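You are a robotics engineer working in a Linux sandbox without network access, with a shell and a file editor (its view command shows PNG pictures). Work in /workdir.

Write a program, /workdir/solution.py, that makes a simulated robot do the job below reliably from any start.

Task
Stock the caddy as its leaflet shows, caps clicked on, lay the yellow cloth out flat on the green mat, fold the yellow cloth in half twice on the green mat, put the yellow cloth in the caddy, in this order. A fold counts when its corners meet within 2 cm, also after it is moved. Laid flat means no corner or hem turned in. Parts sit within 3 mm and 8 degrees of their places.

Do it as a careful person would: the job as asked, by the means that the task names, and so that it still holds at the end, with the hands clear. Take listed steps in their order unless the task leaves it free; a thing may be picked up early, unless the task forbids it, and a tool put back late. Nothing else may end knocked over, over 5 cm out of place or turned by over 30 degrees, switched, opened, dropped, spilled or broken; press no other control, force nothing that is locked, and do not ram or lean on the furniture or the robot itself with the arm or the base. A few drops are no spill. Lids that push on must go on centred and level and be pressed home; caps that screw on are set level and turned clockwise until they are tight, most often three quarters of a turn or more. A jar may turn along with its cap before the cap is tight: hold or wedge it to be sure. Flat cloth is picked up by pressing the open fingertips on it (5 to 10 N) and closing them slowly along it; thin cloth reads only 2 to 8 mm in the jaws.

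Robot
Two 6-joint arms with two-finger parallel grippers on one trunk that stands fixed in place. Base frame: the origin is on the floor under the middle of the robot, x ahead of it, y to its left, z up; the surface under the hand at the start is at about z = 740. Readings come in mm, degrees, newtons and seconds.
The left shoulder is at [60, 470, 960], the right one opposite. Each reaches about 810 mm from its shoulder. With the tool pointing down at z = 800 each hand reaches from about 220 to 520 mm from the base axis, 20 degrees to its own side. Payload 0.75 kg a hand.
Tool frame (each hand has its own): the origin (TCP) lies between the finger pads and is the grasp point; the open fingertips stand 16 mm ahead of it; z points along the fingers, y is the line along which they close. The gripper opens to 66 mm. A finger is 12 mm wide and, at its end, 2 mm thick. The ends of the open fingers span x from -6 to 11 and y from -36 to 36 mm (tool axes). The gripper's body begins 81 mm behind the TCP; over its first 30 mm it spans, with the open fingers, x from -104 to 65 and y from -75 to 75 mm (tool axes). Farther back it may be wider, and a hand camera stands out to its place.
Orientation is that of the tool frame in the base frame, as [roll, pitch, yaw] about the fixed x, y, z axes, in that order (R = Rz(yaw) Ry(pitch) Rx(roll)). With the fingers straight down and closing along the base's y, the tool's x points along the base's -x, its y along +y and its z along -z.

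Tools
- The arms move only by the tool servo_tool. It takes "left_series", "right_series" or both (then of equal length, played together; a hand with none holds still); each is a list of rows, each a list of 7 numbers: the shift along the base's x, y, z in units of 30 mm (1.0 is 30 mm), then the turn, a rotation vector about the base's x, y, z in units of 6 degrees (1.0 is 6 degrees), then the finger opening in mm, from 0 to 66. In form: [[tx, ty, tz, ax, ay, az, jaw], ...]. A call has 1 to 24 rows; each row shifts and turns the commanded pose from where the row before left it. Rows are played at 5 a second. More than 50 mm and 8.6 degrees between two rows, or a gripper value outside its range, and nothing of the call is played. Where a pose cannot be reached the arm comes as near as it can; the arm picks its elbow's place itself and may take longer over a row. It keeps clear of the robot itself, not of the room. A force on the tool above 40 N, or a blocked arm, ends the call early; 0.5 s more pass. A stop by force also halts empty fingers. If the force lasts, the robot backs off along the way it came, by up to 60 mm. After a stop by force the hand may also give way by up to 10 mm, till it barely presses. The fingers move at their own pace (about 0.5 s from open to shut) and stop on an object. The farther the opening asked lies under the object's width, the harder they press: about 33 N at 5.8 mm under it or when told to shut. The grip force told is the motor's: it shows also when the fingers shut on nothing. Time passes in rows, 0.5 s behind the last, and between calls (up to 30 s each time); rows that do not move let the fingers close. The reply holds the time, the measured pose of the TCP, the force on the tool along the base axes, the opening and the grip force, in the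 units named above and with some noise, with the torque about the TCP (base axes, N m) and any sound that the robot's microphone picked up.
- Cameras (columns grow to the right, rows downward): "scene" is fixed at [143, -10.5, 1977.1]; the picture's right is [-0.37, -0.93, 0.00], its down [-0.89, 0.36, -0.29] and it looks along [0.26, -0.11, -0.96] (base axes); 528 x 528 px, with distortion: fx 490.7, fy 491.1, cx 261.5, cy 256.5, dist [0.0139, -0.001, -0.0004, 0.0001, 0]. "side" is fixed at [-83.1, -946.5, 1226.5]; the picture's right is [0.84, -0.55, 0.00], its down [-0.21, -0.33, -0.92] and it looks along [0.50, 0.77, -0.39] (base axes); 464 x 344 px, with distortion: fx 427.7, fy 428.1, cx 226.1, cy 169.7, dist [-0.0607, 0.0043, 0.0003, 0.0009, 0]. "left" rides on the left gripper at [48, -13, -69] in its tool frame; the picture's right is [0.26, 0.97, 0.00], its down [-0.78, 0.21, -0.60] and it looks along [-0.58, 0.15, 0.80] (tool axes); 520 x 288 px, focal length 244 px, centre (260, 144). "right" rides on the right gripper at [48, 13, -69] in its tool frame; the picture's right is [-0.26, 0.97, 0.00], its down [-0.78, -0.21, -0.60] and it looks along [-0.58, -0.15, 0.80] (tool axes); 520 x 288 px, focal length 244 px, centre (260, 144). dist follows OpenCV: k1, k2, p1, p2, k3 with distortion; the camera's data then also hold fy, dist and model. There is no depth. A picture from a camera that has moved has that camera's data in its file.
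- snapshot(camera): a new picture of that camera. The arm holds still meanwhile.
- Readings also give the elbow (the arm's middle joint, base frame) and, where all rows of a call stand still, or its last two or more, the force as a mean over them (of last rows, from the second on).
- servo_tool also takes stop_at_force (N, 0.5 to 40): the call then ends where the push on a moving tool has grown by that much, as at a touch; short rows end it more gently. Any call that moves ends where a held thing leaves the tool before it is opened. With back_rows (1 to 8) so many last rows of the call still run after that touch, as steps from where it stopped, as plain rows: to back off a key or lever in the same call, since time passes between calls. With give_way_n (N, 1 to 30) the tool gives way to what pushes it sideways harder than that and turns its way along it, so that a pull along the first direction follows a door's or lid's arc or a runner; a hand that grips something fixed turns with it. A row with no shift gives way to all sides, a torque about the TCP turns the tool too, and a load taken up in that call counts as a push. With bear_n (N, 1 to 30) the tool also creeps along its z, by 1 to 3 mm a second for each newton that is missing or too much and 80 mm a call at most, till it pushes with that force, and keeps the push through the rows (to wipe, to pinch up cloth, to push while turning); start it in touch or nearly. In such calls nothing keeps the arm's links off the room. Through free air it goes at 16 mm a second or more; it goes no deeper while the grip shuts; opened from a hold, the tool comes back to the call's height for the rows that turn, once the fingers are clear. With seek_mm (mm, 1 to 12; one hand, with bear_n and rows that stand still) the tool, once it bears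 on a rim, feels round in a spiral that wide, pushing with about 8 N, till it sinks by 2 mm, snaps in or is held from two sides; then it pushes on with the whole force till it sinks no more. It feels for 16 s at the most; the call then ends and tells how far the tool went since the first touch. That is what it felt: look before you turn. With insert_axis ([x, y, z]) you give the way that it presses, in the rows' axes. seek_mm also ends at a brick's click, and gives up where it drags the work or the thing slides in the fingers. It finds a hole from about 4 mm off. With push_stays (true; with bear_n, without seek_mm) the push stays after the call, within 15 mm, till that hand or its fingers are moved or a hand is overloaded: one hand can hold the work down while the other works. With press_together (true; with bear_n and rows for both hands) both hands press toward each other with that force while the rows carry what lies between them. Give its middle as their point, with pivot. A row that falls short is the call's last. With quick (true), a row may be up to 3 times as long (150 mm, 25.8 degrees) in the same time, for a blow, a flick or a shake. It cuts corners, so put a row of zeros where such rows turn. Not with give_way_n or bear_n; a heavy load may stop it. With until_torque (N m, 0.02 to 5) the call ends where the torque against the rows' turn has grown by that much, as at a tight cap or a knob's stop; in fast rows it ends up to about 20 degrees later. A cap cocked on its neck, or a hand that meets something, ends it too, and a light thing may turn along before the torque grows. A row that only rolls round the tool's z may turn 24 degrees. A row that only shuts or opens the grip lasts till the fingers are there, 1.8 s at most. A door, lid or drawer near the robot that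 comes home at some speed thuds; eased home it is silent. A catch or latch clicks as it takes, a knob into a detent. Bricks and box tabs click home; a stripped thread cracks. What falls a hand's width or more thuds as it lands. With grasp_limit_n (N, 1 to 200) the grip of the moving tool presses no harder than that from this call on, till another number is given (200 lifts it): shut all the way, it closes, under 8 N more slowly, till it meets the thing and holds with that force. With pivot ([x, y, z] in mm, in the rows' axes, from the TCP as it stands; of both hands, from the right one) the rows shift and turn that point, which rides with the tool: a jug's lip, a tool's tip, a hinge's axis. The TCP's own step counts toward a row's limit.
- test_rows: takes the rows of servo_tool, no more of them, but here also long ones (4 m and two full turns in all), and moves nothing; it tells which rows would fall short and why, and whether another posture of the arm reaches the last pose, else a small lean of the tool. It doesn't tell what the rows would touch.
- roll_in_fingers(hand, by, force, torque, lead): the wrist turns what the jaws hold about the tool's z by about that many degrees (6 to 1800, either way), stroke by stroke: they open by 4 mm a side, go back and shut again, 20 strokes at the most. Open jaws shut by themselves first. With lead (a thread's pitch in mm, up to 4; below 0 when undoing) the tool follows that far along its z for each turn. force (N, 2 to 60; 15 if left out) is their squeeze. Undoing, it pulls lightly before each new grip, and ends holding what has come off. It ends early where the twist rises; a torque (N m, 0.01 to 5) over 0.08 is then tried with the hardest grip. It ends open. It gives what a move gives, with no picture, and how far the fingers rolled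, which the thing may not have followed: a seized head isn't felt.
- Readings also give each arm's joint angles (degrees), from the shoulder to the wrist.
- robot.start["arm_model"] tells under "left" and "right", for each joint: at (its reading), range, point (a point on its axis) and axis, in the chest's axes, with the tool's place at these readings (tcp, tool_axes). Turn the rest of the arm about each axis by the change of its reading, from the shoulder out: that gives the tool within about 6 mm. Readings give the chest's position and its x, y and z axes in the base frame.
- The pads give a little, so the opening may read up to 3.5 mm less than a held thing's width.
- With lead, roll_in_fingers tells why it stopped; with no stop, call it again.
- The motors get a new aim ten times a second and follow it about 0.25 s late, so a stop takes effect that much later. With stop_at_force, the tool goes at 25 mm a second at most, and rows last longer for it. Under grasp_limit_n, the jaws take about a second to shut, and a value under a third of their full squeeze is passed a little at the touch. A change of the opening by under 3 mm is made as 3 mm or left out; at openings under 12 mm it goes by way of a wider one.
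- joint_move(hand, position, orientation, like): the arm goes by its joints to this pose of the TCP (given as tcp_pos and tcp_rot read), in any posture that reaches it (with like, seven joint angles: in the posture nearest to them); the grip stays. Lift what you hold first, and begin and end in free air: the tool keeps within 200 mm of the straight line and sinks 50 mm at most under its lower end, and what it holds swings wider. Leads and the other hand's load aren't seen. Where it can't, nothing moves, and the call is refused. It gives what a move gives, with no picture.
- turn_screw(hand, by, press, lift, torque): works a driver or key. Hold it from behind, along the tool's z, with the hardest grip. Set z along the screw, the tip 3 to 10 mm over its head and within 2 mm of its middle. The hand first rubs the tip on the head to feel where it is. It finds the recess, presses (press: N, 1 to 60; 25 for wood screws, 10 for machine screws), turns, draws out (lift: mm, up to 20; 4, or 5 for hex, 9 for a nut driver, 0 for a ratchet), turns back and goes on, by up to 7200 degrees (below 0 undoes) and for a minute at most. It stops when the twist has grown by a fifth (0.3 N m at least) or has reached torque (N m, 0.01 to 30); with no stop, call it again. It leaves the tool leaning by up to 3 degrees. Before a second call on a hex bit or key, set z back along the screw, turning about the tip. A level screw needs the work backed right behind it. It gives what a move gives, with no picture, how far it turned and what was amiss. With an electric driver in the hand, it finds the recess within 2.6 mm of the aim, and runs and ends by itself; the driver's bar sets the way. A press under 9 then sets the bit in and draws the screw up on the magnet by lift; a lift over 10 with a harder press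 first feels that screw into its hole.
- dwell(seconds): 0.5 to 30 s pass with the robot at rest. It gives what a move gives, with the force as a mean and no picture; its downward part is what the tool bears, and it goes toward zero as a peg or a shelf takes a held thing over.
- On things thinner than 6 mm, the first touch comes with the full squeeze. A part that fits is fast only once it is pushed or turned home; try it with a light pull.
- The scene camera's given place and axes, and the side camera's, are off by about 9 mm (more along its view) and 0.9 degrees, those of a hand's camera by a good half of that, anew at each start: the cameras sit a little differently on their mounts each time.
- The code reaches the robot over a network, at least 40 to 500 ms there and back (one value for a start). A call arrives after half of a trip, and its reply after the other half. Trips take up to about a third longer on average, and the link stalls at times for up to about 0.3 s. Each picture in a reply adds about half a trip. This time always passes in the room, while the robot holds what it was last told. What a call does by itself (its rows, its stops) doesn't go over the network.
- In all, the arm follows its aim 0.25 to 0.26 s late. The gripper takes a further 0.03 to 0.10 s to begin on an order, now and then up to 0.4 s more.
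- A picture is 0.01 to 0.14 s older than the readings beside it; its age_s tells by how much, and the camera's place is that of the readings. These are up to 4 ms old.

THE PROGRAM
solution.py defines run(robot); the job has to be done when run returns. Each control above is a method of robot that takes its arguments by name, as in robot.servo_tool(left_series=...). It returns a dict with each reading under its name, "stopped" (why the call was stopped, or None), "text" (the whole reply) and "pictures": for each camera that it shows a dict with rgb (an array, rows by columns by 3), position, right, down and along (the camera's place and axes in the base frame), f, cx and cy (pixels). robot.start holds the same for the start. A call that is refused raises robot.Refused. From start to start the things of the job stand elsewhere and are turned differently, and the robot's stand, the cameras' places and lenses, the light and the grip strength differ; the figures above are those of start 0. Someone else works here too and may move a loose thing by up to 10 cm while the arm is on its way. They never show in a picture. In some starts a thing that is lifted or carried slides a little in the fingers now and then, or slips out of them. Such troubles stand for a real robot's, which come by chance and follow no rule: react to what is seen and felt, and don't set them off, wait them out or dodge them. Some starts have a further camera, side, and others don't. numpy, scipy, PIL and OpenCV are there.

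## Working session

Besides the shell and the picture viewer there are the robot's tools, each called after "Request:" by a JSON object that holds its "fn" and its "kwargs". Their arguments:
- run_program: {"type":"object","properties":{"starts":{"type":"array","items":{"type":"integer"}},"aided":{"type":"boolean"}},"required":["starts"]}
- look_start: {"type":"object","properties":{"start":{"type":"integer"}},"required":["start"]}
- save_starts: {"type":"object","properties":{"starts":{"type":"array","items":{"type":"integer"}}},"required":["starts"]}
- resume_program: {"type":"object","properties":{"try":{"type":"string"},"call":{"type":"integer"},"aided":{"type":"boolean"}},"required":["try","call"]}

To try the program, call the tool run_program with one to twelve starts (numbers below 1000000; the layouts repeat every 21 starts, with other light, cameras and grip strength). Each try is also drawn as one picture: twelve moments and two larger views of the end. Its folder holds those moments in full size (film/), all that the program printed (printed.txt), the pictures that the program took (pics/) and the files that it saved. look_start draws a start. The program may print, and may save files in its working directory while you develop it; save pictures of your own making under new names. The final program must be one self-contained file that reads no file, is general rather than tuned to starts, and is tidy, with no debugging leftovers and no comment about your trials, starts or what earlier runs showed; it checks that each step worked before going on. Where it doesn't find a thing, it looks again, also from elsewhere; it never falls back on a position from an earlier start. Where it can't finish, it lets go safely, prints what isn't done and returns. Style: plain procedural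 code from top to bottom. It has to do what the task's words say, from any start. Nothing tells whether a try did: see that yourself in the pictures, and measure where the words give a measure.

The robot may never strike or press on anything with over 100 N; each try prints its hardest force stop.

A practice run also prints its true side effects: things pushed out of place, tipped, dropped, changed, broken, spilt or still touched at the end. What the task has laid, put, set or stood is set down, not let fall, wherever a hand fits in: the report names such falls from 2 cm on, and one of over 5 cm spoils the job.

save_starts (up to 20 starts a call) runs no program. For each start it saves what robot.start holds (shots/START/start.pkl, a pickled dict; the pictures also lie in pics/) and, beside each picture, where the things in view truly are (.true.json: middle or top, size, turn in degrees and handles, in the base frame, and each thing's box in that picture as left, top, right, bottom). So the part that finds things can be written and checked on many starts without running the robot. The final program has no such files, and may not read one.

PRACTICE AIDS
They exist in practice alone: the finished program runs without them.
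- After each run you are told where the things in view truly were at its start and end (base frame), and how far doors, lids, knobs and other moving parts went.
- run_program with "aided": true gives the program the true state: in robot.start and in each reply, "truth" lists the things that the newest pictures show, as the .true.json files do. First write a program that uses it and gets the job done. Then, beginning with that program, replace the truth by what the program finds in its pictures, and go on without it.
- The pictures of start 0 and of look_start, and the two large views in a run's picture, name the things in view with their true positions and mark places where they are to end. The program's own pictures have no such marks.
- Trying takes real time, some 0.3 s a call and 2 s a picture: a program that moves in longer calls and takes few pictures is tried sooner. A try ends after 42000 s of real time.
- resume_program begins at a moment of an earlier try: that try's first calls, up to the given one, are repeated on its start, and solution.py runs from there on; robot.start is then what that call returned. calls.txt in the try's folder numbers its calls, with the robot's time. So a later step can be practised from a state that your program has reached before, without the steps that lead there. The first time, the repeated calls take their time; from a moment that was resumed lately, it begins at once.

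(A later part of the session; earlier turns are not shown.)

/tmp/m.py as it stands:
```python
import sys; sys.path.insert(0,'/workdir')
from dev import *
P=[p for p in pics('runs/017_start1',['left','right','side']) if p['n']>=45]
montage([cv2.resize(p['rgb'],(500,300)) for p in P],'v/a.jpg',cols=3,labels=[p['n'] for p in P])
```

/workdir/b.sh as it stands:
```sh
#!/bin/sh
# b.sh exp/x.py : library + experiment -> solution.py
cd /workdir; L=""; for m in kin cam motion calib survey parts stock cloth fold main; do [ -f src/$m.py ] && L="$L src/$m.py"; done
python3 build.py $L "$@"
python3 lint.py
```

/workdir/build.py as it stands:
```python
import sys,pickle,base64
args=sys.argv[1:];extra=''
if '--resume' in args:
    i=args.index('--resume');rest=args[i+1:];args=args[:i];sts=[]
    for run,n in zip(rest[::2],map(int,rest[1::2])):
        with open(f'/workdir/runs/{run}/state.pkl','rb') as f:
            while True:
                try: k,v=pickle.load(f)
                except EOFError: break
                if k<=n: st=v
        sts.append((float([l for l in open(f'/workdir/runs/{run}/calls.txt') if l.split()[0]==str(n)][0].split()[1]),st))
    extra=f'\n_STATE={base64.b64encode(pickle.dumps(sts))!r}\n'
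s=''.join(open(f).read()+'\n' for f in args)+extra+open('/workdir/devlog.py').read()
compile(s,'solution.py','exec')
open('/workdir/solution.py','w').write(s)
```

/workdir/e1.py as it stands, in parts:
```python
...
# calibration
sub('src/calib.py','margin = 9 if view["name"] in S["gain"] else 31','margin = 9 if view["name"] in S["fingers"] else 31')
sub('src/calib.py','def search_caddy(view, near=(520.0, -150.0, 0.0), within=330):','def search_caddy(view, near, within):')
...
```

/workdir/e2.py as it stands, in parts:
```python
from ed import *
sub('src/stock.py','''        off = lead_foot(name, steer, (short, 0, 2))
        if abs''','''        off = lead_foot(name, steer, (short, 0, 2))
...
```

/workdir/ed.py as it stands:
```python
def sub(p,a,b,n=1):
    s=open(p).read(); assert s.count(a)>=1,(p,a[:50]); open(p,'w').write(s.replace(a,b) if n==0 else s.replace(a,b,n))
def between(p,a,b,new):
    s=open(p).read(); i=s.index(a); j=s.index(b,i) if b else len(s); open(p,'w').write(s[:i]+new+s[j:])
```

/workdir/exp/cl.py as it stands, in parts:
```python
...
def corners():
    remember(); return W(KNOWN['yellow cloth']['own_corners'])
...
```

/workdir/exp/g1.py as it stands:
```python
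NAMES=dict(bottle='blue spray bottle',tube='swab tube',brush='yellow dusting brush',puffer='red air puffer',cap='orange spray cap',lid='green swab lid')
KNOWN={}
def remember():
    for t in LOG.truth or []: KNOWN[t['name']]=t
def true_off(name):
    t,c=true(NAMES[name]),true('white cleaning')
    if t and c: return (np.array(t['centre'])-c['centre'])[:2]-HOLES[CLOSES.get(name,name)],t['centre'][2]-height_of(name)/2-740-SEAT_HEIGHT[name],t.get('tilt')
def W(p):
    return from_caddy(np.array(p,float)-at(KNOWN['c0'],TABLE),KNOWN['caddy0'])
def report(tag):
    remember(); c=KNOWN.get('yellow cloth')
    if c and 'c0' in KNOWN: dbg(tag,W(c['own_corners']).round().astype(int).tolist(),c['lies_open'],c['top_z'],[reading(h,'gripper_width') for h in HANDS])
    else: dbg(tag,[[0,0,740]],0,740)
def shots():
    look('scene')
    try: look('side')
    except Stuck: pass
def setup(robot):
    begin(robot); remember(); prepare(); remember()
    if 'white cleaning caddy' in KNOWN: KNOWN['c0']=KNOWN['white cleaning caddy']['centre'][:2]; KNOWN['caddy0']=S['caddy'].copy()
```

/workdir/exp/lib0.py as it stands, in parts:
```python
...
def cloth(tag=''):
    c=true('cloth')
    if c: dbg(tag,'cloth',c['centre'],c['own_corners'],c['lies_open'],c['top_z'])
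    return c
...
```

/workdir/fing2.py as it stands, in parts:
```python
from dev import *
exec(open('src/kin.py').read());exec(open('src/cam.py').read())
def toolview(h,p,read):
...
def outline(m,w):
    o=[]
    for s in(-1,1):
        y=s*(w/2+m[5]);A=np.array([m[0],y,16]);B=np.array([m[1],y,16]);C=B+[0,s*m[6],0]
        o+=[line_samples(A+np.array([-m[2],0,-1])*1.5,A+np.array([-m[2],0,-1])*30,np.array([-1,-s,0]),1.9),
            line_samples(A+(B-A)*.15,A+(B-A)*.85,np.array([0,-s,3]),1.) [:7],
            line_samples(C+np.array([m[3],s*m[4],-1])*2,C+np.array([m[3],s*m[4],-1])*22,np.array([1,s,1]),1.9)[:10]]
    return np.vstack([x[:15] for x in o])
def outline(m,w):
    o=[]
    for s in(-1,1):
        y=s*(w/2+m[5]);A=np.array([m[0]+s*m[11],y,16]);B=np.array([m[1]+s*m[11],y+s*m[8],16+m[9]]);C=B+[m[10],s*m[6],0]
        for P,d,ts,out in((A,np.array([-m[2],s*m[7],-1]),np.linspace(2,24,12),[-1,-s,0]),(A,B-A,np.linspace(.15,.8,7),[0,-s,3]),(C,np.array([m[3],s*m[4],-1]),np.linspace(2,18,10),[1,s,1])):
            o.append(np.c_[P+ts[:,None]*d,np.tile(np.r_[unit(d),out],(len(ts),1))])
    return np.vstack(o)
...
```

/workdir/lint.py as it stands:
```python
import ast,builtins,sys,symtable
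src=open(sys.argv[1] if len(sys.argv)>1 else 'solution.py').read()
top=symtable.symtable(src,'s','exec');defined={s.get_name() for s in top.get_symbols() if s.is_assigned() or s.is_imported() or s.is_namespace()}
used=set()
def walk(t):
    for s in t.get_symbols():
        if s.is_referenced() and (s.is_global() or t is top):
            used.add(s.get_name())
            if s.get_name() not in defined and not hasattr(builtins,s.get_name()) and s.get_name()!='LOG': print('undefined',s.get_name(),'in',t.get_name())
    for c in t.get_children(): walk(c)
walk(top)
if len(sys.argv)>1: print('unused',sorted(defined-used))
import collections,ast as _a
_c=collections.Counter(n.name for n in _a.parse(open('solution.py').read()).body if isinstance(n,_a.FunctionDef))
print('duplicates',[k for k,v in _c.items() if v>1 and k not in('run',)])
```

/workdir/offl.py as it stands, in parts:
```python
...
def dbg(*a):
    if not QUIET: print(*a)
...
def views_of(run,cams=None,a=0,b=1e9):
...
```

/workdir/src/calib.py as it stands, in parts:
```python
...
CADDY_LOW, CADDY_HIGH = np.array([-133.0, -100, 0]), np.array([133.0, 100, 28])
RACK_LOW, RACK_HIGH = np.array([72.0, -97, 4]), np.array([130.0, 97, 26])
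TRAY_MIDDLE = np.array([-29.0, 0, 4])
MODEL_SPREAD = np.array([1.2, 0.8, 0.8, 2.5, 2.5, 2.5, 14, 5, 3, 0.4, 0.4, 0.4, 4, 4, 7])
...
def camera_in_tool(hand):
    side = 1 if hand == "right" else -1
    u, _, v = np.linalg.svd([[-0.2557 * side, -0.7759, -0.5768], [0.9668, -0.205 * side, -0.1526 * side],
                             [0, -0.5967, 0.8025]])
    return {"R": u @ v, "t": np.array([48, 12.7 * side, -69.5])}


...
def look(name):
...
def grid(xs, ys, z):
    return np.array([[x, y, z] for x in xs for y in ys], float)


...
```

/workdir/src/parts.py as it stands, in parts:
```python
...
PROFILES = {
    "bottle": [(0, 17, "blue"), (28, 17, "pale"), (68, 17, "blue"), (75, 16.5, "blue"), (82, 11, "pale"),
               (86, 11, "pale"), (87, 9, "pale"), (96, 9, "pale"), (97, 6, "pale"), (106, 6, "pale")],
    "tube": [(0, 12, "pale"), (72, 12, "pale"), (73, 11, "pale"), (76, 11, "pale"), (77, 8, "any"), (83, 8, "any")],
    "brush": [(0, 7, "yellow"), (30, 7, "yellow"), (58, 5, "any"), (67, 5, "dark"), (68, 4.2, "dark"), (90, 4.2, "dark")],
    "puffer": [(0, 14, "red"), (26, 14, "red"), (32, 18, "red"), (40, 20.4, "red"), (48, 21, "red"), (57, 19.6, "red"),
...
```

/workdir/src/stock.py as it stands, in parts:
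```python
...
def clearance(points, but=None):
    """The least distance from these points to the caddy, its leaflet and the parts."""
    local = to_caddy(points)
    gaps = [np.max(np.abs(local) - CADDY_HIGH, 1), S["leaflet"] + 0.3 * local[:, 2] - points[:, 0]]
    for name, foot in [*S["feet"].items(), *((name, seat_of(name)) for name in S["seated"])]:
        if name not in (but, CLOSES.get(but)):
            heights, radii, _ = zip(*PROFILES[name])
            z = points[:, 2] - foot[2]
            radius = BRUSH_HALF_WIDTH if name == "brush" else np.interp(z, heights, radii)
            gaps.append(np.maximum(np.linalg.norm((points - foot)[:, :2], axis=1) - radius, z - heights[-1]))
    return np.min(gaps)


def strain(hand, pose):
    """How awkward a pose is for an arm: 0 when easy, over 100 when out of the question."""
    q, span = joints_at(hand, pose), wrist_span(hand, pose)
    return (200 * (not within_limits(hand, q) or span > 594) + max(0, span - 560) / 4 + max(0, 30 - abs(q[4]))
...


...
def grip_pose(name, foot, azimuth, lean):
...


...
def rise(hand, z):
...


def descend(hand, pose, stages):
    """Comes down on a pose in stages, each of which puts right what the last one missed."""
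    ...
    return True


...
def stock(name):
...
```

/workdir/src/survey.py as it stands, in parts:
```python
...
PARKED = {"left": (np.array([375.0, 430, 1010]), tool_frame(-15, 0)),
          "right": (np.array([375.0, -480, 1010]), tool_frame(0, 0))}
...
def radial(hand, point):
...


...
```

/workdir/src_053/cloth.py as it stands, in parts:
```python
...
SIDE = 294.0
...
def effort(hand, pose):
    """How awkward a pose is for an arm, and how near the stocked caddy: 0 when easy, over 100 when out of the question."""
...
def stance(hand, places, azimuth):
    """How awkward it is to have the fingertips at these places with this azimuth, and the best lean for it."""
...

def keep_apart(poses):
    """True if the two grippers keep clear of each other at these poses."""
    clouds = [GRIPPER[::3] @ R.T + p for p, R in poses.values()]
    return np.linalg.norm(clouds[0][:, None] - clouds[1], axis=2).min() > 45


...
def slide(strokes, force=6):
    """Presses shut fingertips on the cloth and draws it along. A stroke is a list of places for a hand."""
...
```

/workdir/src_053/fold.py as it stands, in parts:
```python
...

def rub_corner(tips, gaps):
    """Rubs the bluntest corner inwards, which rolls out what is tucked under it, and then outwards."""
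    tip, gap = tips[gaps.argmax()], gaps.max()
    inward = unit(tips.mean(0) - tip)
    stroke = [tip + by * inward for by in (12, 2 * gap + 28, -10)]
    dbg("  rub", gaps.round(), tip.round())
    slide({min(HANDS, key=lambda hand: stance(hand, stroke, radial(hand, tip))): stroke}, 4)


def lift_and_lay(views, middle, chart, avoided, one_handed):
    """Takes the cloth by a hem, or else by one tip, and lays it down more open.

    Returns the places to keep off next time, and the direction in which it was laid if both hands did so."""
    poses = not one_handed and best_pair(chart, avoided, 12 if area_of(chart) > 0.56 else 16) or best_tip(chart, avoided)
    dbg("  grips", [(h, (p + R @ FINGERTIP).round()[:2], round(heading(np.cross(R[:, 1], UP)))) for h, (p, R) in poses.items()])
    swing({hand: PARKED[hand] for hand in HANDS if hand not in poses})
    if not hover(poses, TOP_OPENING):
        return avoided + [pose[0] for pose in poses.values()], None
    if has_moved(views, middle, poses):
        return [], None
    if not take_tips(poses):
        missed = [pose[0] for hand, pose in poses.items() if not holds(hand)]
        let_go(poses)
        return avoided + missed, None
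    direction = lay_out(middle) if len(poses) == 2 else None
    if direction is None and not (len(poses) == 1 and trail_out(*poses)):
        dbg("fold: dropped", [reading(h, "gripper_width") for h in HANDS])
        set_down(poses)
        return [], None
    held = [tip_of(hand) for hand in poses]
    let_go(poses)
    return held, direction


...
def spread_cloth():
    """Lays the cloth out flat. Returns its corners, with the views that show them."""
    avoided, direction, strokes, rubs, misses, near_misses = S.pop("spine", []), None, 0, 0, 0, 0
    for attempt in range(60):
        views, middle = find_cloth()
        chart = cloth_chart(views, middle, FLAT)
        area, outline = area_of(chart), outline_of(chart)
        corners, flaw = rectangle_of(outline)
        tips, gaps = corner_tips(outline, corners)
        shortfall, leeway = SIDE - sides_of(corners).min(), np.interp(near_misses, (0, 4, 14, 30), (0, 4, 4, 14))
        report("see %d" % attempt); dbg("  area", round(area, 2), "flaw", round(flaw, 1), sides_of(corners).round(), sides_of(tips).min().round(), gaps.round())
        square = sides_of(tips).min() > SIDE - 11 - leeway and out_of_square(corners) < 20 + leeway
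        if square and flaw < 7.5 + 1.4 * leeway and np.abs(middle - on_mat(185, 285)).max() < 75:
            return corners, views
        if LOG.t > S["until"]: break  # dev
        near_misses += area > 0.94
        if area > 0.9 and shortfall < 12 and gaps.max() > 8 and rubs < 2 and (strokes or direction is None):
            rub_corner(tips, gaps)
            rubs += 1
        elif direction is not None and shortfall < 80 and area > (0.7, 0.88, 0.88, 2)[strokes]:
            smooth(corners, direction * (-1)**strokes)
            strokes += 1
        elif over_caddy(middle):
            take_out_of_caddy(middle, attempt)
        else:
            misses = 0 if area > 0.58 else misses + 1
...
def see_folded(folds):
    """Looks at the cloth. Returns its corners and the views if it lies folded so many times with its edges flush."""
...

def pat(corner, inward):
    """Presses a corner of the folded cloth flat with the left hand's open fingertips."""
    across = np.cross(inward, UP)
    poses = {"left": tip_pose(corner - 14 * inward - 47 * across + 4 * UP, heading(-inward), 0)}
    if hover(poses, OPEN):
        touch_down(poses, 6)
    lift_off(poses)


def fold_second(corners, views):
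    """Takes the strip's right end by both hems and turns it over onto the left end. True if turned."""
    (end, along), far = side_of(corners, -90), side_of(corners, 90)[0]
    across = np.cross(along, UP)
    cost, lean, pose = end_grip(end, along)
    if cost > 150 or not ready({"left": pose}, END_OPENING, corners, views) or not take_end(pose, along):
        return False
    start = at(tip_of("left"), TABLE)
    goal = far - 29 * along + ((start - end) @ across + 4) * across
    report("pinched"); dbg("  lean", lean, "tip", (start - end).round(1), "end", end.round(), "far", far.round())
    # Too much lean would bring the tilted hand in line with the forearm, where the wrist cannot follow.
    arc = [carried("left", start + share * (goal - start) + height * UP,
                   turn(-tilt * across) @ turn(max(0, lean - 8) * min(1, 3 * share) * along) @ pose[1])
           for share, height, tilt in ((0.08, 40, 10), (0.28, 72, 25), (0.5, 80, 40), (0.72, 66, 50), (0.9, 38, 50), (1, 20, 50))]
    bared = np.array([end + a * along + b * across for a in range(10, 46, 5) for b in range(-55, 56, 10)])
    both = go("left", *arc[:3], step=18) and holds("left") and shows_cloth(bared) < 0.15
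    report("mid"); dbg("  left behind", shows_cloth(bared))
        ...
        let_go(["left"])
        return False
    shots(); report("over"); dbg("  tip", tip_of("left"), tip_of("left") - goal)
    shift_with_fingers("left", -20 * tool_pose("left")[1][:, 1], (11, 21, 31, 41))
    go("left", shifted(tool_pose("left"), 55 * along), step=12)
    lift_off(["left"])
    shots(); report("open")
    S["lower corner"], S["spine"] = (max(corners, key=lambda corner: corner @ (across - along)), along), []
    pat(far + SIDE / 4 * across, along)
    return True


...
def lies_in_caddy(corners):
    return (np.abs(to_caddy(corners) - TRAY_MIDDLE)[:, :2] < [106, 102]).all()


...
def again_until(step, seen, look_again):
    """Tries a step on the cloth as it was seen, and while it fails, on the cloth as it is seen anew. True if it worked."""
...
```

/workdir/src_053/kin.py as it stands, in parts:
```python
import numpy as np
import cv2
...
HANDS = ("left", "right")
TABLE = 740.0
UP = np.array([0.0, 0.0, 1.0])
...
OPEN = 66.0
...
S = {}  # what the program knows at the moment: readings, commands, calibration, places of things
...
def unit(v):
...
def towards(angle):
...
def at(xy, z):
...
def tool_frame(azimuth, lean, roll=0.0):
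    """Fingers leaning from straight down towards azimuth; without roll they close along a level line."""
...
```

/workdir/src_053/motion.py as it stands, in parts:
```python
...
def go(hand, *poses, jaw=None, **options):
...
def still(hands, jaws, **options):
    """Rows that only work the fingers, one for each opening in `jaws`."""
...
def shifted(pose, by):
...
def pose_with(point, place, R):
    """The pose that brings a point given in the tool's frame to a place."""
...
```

```bash
cd /workdir && cat > e3.py <<'E'
from ed import *
between('src/fold.py','def rub_corner','def lift_and_lay','''def rub_corner(outline, corner, middle):
    """Rubs a blunt corner inwards, which rolls out what is tucked under it, and then outwards."""
    edge = outline[np.linalg.norm(outline - corner, axis=1).argmin()]
    inward = unit(edge - corner + 10 * unit(middle - corner))
    out = np.clip(edge[0] - S["front"] - 15, -2, 10)
    stroke = [edge + by * inward for by in (8, 2 * np.linalg.norm(edge - corner) + 26, -out)]
    dbg("  rub", corner.round(), np.linalg.norm(edge - corner).round(), edge.round())
    slide({min(HANDS, key=lambda hand: stance(hand, stroke, radial(hand, edge))): stroke}, 4)


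''')
sub('src/fold.py','np.interp(near_misses, (0, 4, 14, 30), (0, 4, 4, 14))','np.interp(near_misses, (0, 4, 16, 30), (0, 1.5, 2, 12))')
sub('src/fold.py','''gaps.max() > 8 and rubs < 2 and (strokes or direction is None):
            rub_corner(tips, gaps)''','''gaps.max() > 8 and rubs < 4 and (strokes or direction is None):
            rub_corner(outline, corners[gaps.argmax()], middle)''')
sub('src/fold.py','goal = far - 29 * along','goal = far - 26 * along')
sub('src/fold.py','''    pat(far + SIDE / 4 * across, along)
''','')
between('src/fold.py','def pat(','def fold_second','')
sub('src/cloth.py','''def keep_apart(''','''def peer_at(target, azimuth, lean):
    """A close look at a place, from as near to an azimuth and a lean as an arm can manage; None if neither can."""
    options = []
    for hand in HANDS:
        camera = camera_in_tool(hand)
        for turned, leant, distance in grid(range(-45, 46, 15), (-8, 0, 8), 0)[:, None].repeat(4, 1).reshape(-1, 3) + np.tile([[0, 0, 200], [0, 0, 240], [0, 0, 290], [0, 0, 350]], (21, 1)):
            pose = pose_with(camera["t"] + distance * camera["R"][:, 2], target, tool_frame(azimuth + turned, lean + leant))
            cost = effort(hand, pose) + 200 * (pose[0][2] < TABLE + 50) + abs(turned) / 3 + abs(leant) + distance / 8
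            options.append((cost, hand, pose, (turned, leant, distance)))
    cost, hand, pose, how = min(options, key=lambda option: option[0])
    dbg("  peer", hand, round(cost), how, pose[0].round())
    if cost > 150:
        return None
    swing({other: PARKED[other] for other in HANDS if other != hand})
    swing({hand: carried_up(hand, pose)}, OPEN)
    go(hand, pose, rest=1)
    view = look(hand)
    go(hand, carried_up(hand, pose))
    return view


def carried_up(hand, pose):
    return at(pose[0], max(pose[0][2], 900)), pose[1]


def keep_apart(''')
E
python3 e3.py; cat > exp/h2.py <<'E'
def clear_parts():
    for n,full in NAMES.items():
        if full in KNOWN and KNOWN[full]['centre'][1]>KNOWN['c0'][1]+60:
            f=at(W(KNOWN[full]['centre']),TABLE); az=radial('right',f)
            lean=next(l for l in range(0,50,5) if strain('right',shifted(grip_pose(n,f,az,l),110*UP))<100)
            g=grip_pose(n,f,az,lean); rise('right',900); swing({'right':(at(g[0],900),g[1])},OPEN); descend('right',g,(30,0)); still(['right'],[0]); rise('right',930)
            swing({'right':(np.array([480,S['caddy'][1]-230,900.]),tool_frame(0,0))}); still(['right'],[OPEN])
    rise('right',930); swing(PARKED,OPEN)
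def cornerat(c,az): return max(c,key=lambda k:k@towards(az))
def closeups(seen,low=True):
    c=cornerat(seen[0],45)
    if low: peer_at(c-20*towards(45),-135,23); report('LOW')
    peer_at(c-25*towards(45),-125,0); report('TOP')
def run(robot):
    setup(robot); clear_parts(); S['seated'] = list(PROFILES); S['feet']={}
    S.update(until=620, leeway=12)
    try:
        while True:
            if not again_until(fold_first, spread_cloth(), spread_cloth): continue
            seen=see_folded(1)
            if not seen: continue
            peer_at(cornerat(seen[0],45)-15*towards(45),-135,23); report('LOW1L')
            peer_at(cornerat(seen[0],-45)-15*towards(-45),110,23); report('LOW1R')
            if again_until(fold_second, seen, lambda: see_folded(1)): break
        S['leeway']=99; seen=see_folded(2); closeups(seen)
        again_until(put_in_caddy, seen, lambda: see_folded(2))
        seen=see_folded(2); closeups(seen,False)
        c=cornerat(seen[0],45)
        for k in range(2):
            a=c+np.array([-35,-55,8.]); stroke=[a,a+np.array([3,15,0.])]
            swing(PARKED,OPEN); slide({'right':stroke},4); swing(PARKED,OPEN); shots(); report('STROKE')
        closeups(seen,False)
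    except Stuck as e: print(e)
    swing(PARKED, OPEN); shots(); report('END')
E
./b.sh exp/g1.py exp/h2.py; cat > t70.py <<'E'
import offl
from offl import *
V,K=views_of('runs/053_start46',['left'],470,480)
def swing(*a,**k): pass
offl.swing=swing;offl.go=swing;offl.look=lambda h:None;offl.dbg=lambda *a:print(*a)
S['seated']=list(PROFILES)
for cx,cy in ((500,-260),(500,-310),(550,-260),(500,-160),(550,-210)):
    S['caddy']=np.array([cx,cy,0.]);S['leaflet']=cx+158;f=cx-245;y=max(0.4*f+16,cy+290);print(cx,cy)
    peer_at(np.array([f+160,y+137,740]),-135,23);peer_at(np.array([f+160,y-137,740]),110,23);peer_at(np.array([f+150,y+130,740]),-125,0);peer_at(np.array([cx+30,cy+30,740]),-125,0)
    a=np.array([cx+15,cy-5,748.]);print(min((stance('right',[a,a+[3,15,0]],radial('right',a)+b),b) for b in (0,25,-25,50,-50)))
E
python3 t70.py
```

```text
undefined _STATE in restore
duplicates []
500 -260
  peer left 31 (np.float64(0.0), np.float64(0.0), np.float64(200.0)) [471. 337. 797.]
  peer right 25 (np.float64(0.0), np.float64(0.0), np.float64(200.0)) [ 432. -117.  797.]
  peer left 25 (np.float64(0.0), np.float64(0.0), np.float64(200.0)) [429. 313. 831.]
  peer right 44 (np.float64(45.0), np.float64(0.0), np.float64(200.0)) [ 536. -161.  831.]
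((np.float64(360.0), 0), -50)
500 -310
  peer left 31 (np.float64(0.0), np.float64(0.0), np.float64(200.0)) [471. 337. 797.]
  peer right 25 (np.float64(0.0), np.float64(0.0), np.float64(200.0)) [ 432. -117.  797.]
  peer left 25 (np.float64(0.0), np.float64(0.0), np.float64(200.0)) [429. 313. 831.]
  peer right 40 (np.float64(45.0), np.float64(0.0), np.float64(200.0)) [ 536. -211.  831.]
((np.float64(360.0), 0), -50)
550 -260
  peer left 31 (np.float64(0.0), np.float64(0.0), np.float64(200.0)) [521. 357. 797.]
  peer right 25 (np.float64(0.0), np.float64(0.0), np.float64(200.0)) [482. -97. 797.]
  peer left 25 (np.float64(0.0), np.float64(0.0), np.float64(200.0)) [479. 333. 831.]
  peer right 271 (np.float64(45.0), np.float64(-8.0), np.float64(200.0)) [ 588. -174.  839.]
((np.float64(360.0), 0), -50)
500 -160
  peer left 32 (np.float64(0.0), np.float64(0.0), np.float64(200.0)) [471. 349. 797.]
  peer right 25 (np.float64(0.0), np.float64(0.0), np.float64(200.0)) [ 432. -105.  797.]
  peer left 25 (np.float64(0.0), np.float64(0.0), np.float64(200.0)) [429. 325. 831.]
  peer left 75 (np.float64(45.0), np.float64(8.0), np.float64(350.0)) [458.  42. 928.]
((np.float64(360.47361019720825), 0), -50)
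550 -210
  peer left 31 (np.float64(0.0), np.float64(0.0), np.float64(200.0)) [521. 357. 797.]
  peer right 25 (np.float64(0.0), np.float64(0.0), np.float64(200.0)) [482. -97. 797.]
  peer left 25 (np.float64(0.0), np.float64(0.0), np.float64(200.0)) [479. 333. 831.]
  peer left 297 (np.float64(45.0), np.float64(0.0), np.float64(350.0)) [513. -36. 951.]
((np.float64(363.75), 15), -50)
```

```bash
cd /workdir && cat > e4.py <<'E'
from ed import *
sub('src/stock.py','''    gaps = [np.max(np.abs(local) - CADDY_HIGH, 1), S["leaflet"]''','''    outside, inside = np.max(np.abs(local) - CADDY_HIGH, 1), np.min(TRAY_HALF - np.abs(local - TRAY_MIDDLE)[:, :2], 1)
    gaps = [np.maximum(outside, inside), S["leaflet"]''')
sub('src/calib.py','TRAY_MIDDLE = np.array([-29.0, 0, 4])','TRAY_MIDDLE, TRAY_HALF = np.array([-29.0, 0, 4]), np.array([101.0, 97])')
sub('src/fold.py','< [106, 102]).all()','< TRAY_HALF + 5).all()')
between('src/cloth.py','def peer_at','def carried_up','''def peer_at(target, wanted):
    """A close look at a place, as nearly along a direction as an arm can manage; None if neither can."""
    options = []
    for hand, azimuth, lean, distance in product(HANDS, range(-150, 151, 15), range(-35, 26, 10), (200, 250, 310)):
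        camera, R = camera_in_tool(hand), tool_frame(azimuth, lean)
        pose = pose_with(camera["t"] + distance * camera["R"][:, 2], target, R)
        options.append((70 * np.linalg.norm(R @ camera["R"][:, 2] - unit(wanted)) + distance / 8 + strain(hand, pose), hand, pose))
    cost, hand, pose = min(((cost + effort(hand, pose), hand, pose) for cost, hand, pose in sorted(options, key=lambda o: o[0])[:60]),
                           key=lambda option: option[0])
    dbg("  peer", hand, round(cost), pose[0].round(), (pose[1] @ camera_in_tool(hand)["R"][:, 2]).round(1), round(np.linalg.norm(pose[0] - target)))
    if cost > 200:
        return None
    swing({other: PARKED[other] for other in HANDS if other != hand})
    swing({hand: carried_up(hand, pose)}, OPEN)
    go(hand, pose, rest=1)
    view = look(hand)
    go(hand, carried_up(hand, pose))
    return view


''')
sub('src/kin.py','import numpy as np','from itertools import product\n\nimport numpy as np')
sub('exp/h2.py','peer_at(c-20*towards(45),-135,23)','peer_at(c-20*towards(45),[-1,-1,-0.8])')
sub('exp/h2.py','peer_at(c-25*towards(45),-125,0)','peer_at(c-25*towards(45),[-0.8,-1,-1.8])')
sub('exp/h2.py','towards(45),-135,23)','towards(45),[-1,-1,-0.8])')
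sub('exp/h2.py','towards(-45),110,23)','towards(-45),[-0.7,1,-0.7])')
between('t70.py','    peer_at(np.array([f+160,y+137','    a=np','''    peer_at(np.array([f+160,y+137,740]),[-1,-1,-.8]);peer_at(np.array([f+160,y-137,740]),[-.7,1,-.7]);peer_at(np.array([f+150,y+130,740]),[-.8,-1,-1.8]);peer_at(np.array([cx+30,cy+30,740]),[-.8,-1,-1.8])
''')
E
python3 e4.py; time python3 t70.py
```

```text
500 -260
  peer left 47 [492. 320. 794.] [-0.7 -0.6 -0.5] 115
  peer right 28 [ 473. -102.  794.] [-0.5  0.7 -0.5] 115
  peer left 33 [434. 302. 837.] [-0.2 -0.5 -0.8] 115
  peer right 50 [ 532. -168.  837.] [-0.  -0.5 -0.8] 115
((np.float64(1.6039441423013159), 5), 0)
500 -310
  peer left 47 [492. 320. 794.] [-0.7 -0.6 -0.5] 115
  peer right 28 [ 473. -102.  794.] [-0.5  0.7 -0.5] 115
  peer left 33 [434. 302. 837.] [-0.2 -0.5 -0.8] 115
  peer right 49 [ 555. -221.  892.] [-0.2 -0.3 -0.9] 165
((np.float64(1.6039441423013159), 5), 0)
550 -260
  peer left 49 [523. 358. 794.] [-0.5 -0.7 -0.5] 115
  peer right 46 [499. -94. 794.] [-0.3  0.8 -0.5] 115
  peer left 34 [484. 322. 837.] [-0.2 -0.5 -0.8] 115
  peer right 54 [ 603. -213.  851.] [-0.2 -0.1 -1. ] 115
((np.float64(1.6039441423013159), 5), 0)
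500 -160
  peer left 48 [492. 332. 794.] [-0.7 -0.6 -0.5] 115
  peer right 39 [465. -82. 810.] [-0.4  0.6 -0.6] 115
  peer left 33 [434. 314. 837.] [-0.2 -0.5 -0.8] 115
  peer right 60 [ 553. -113.  851.] [-0.2 -0.1 -1. ] 115
((np.float64(1.6039441423013159), 5), -25)
550 -210
  peer left 49 [523. 358. 794.] [-0.5 -0.7 -0.5] 115
  peer right 49 [ 514. -135.  818.] [-0.3  0.8 -0.5] 165
  peer left 34 [484. 322. 837.] [-0.2 -0.5 -0.8] 115
  peer right 64 [ 598. -182.  853.] [-0.2  0.  -1. ] 115
((np.float64(2.39448443169465), 5), 0)
real	0m4.791s
user	0m4.560s
sys	0m0.196s
```

```bash
cd /workdir && ./b.sh exp/g1.py exp/h2.py
```

```text
undefined _STATE in restore
duplicates []
```

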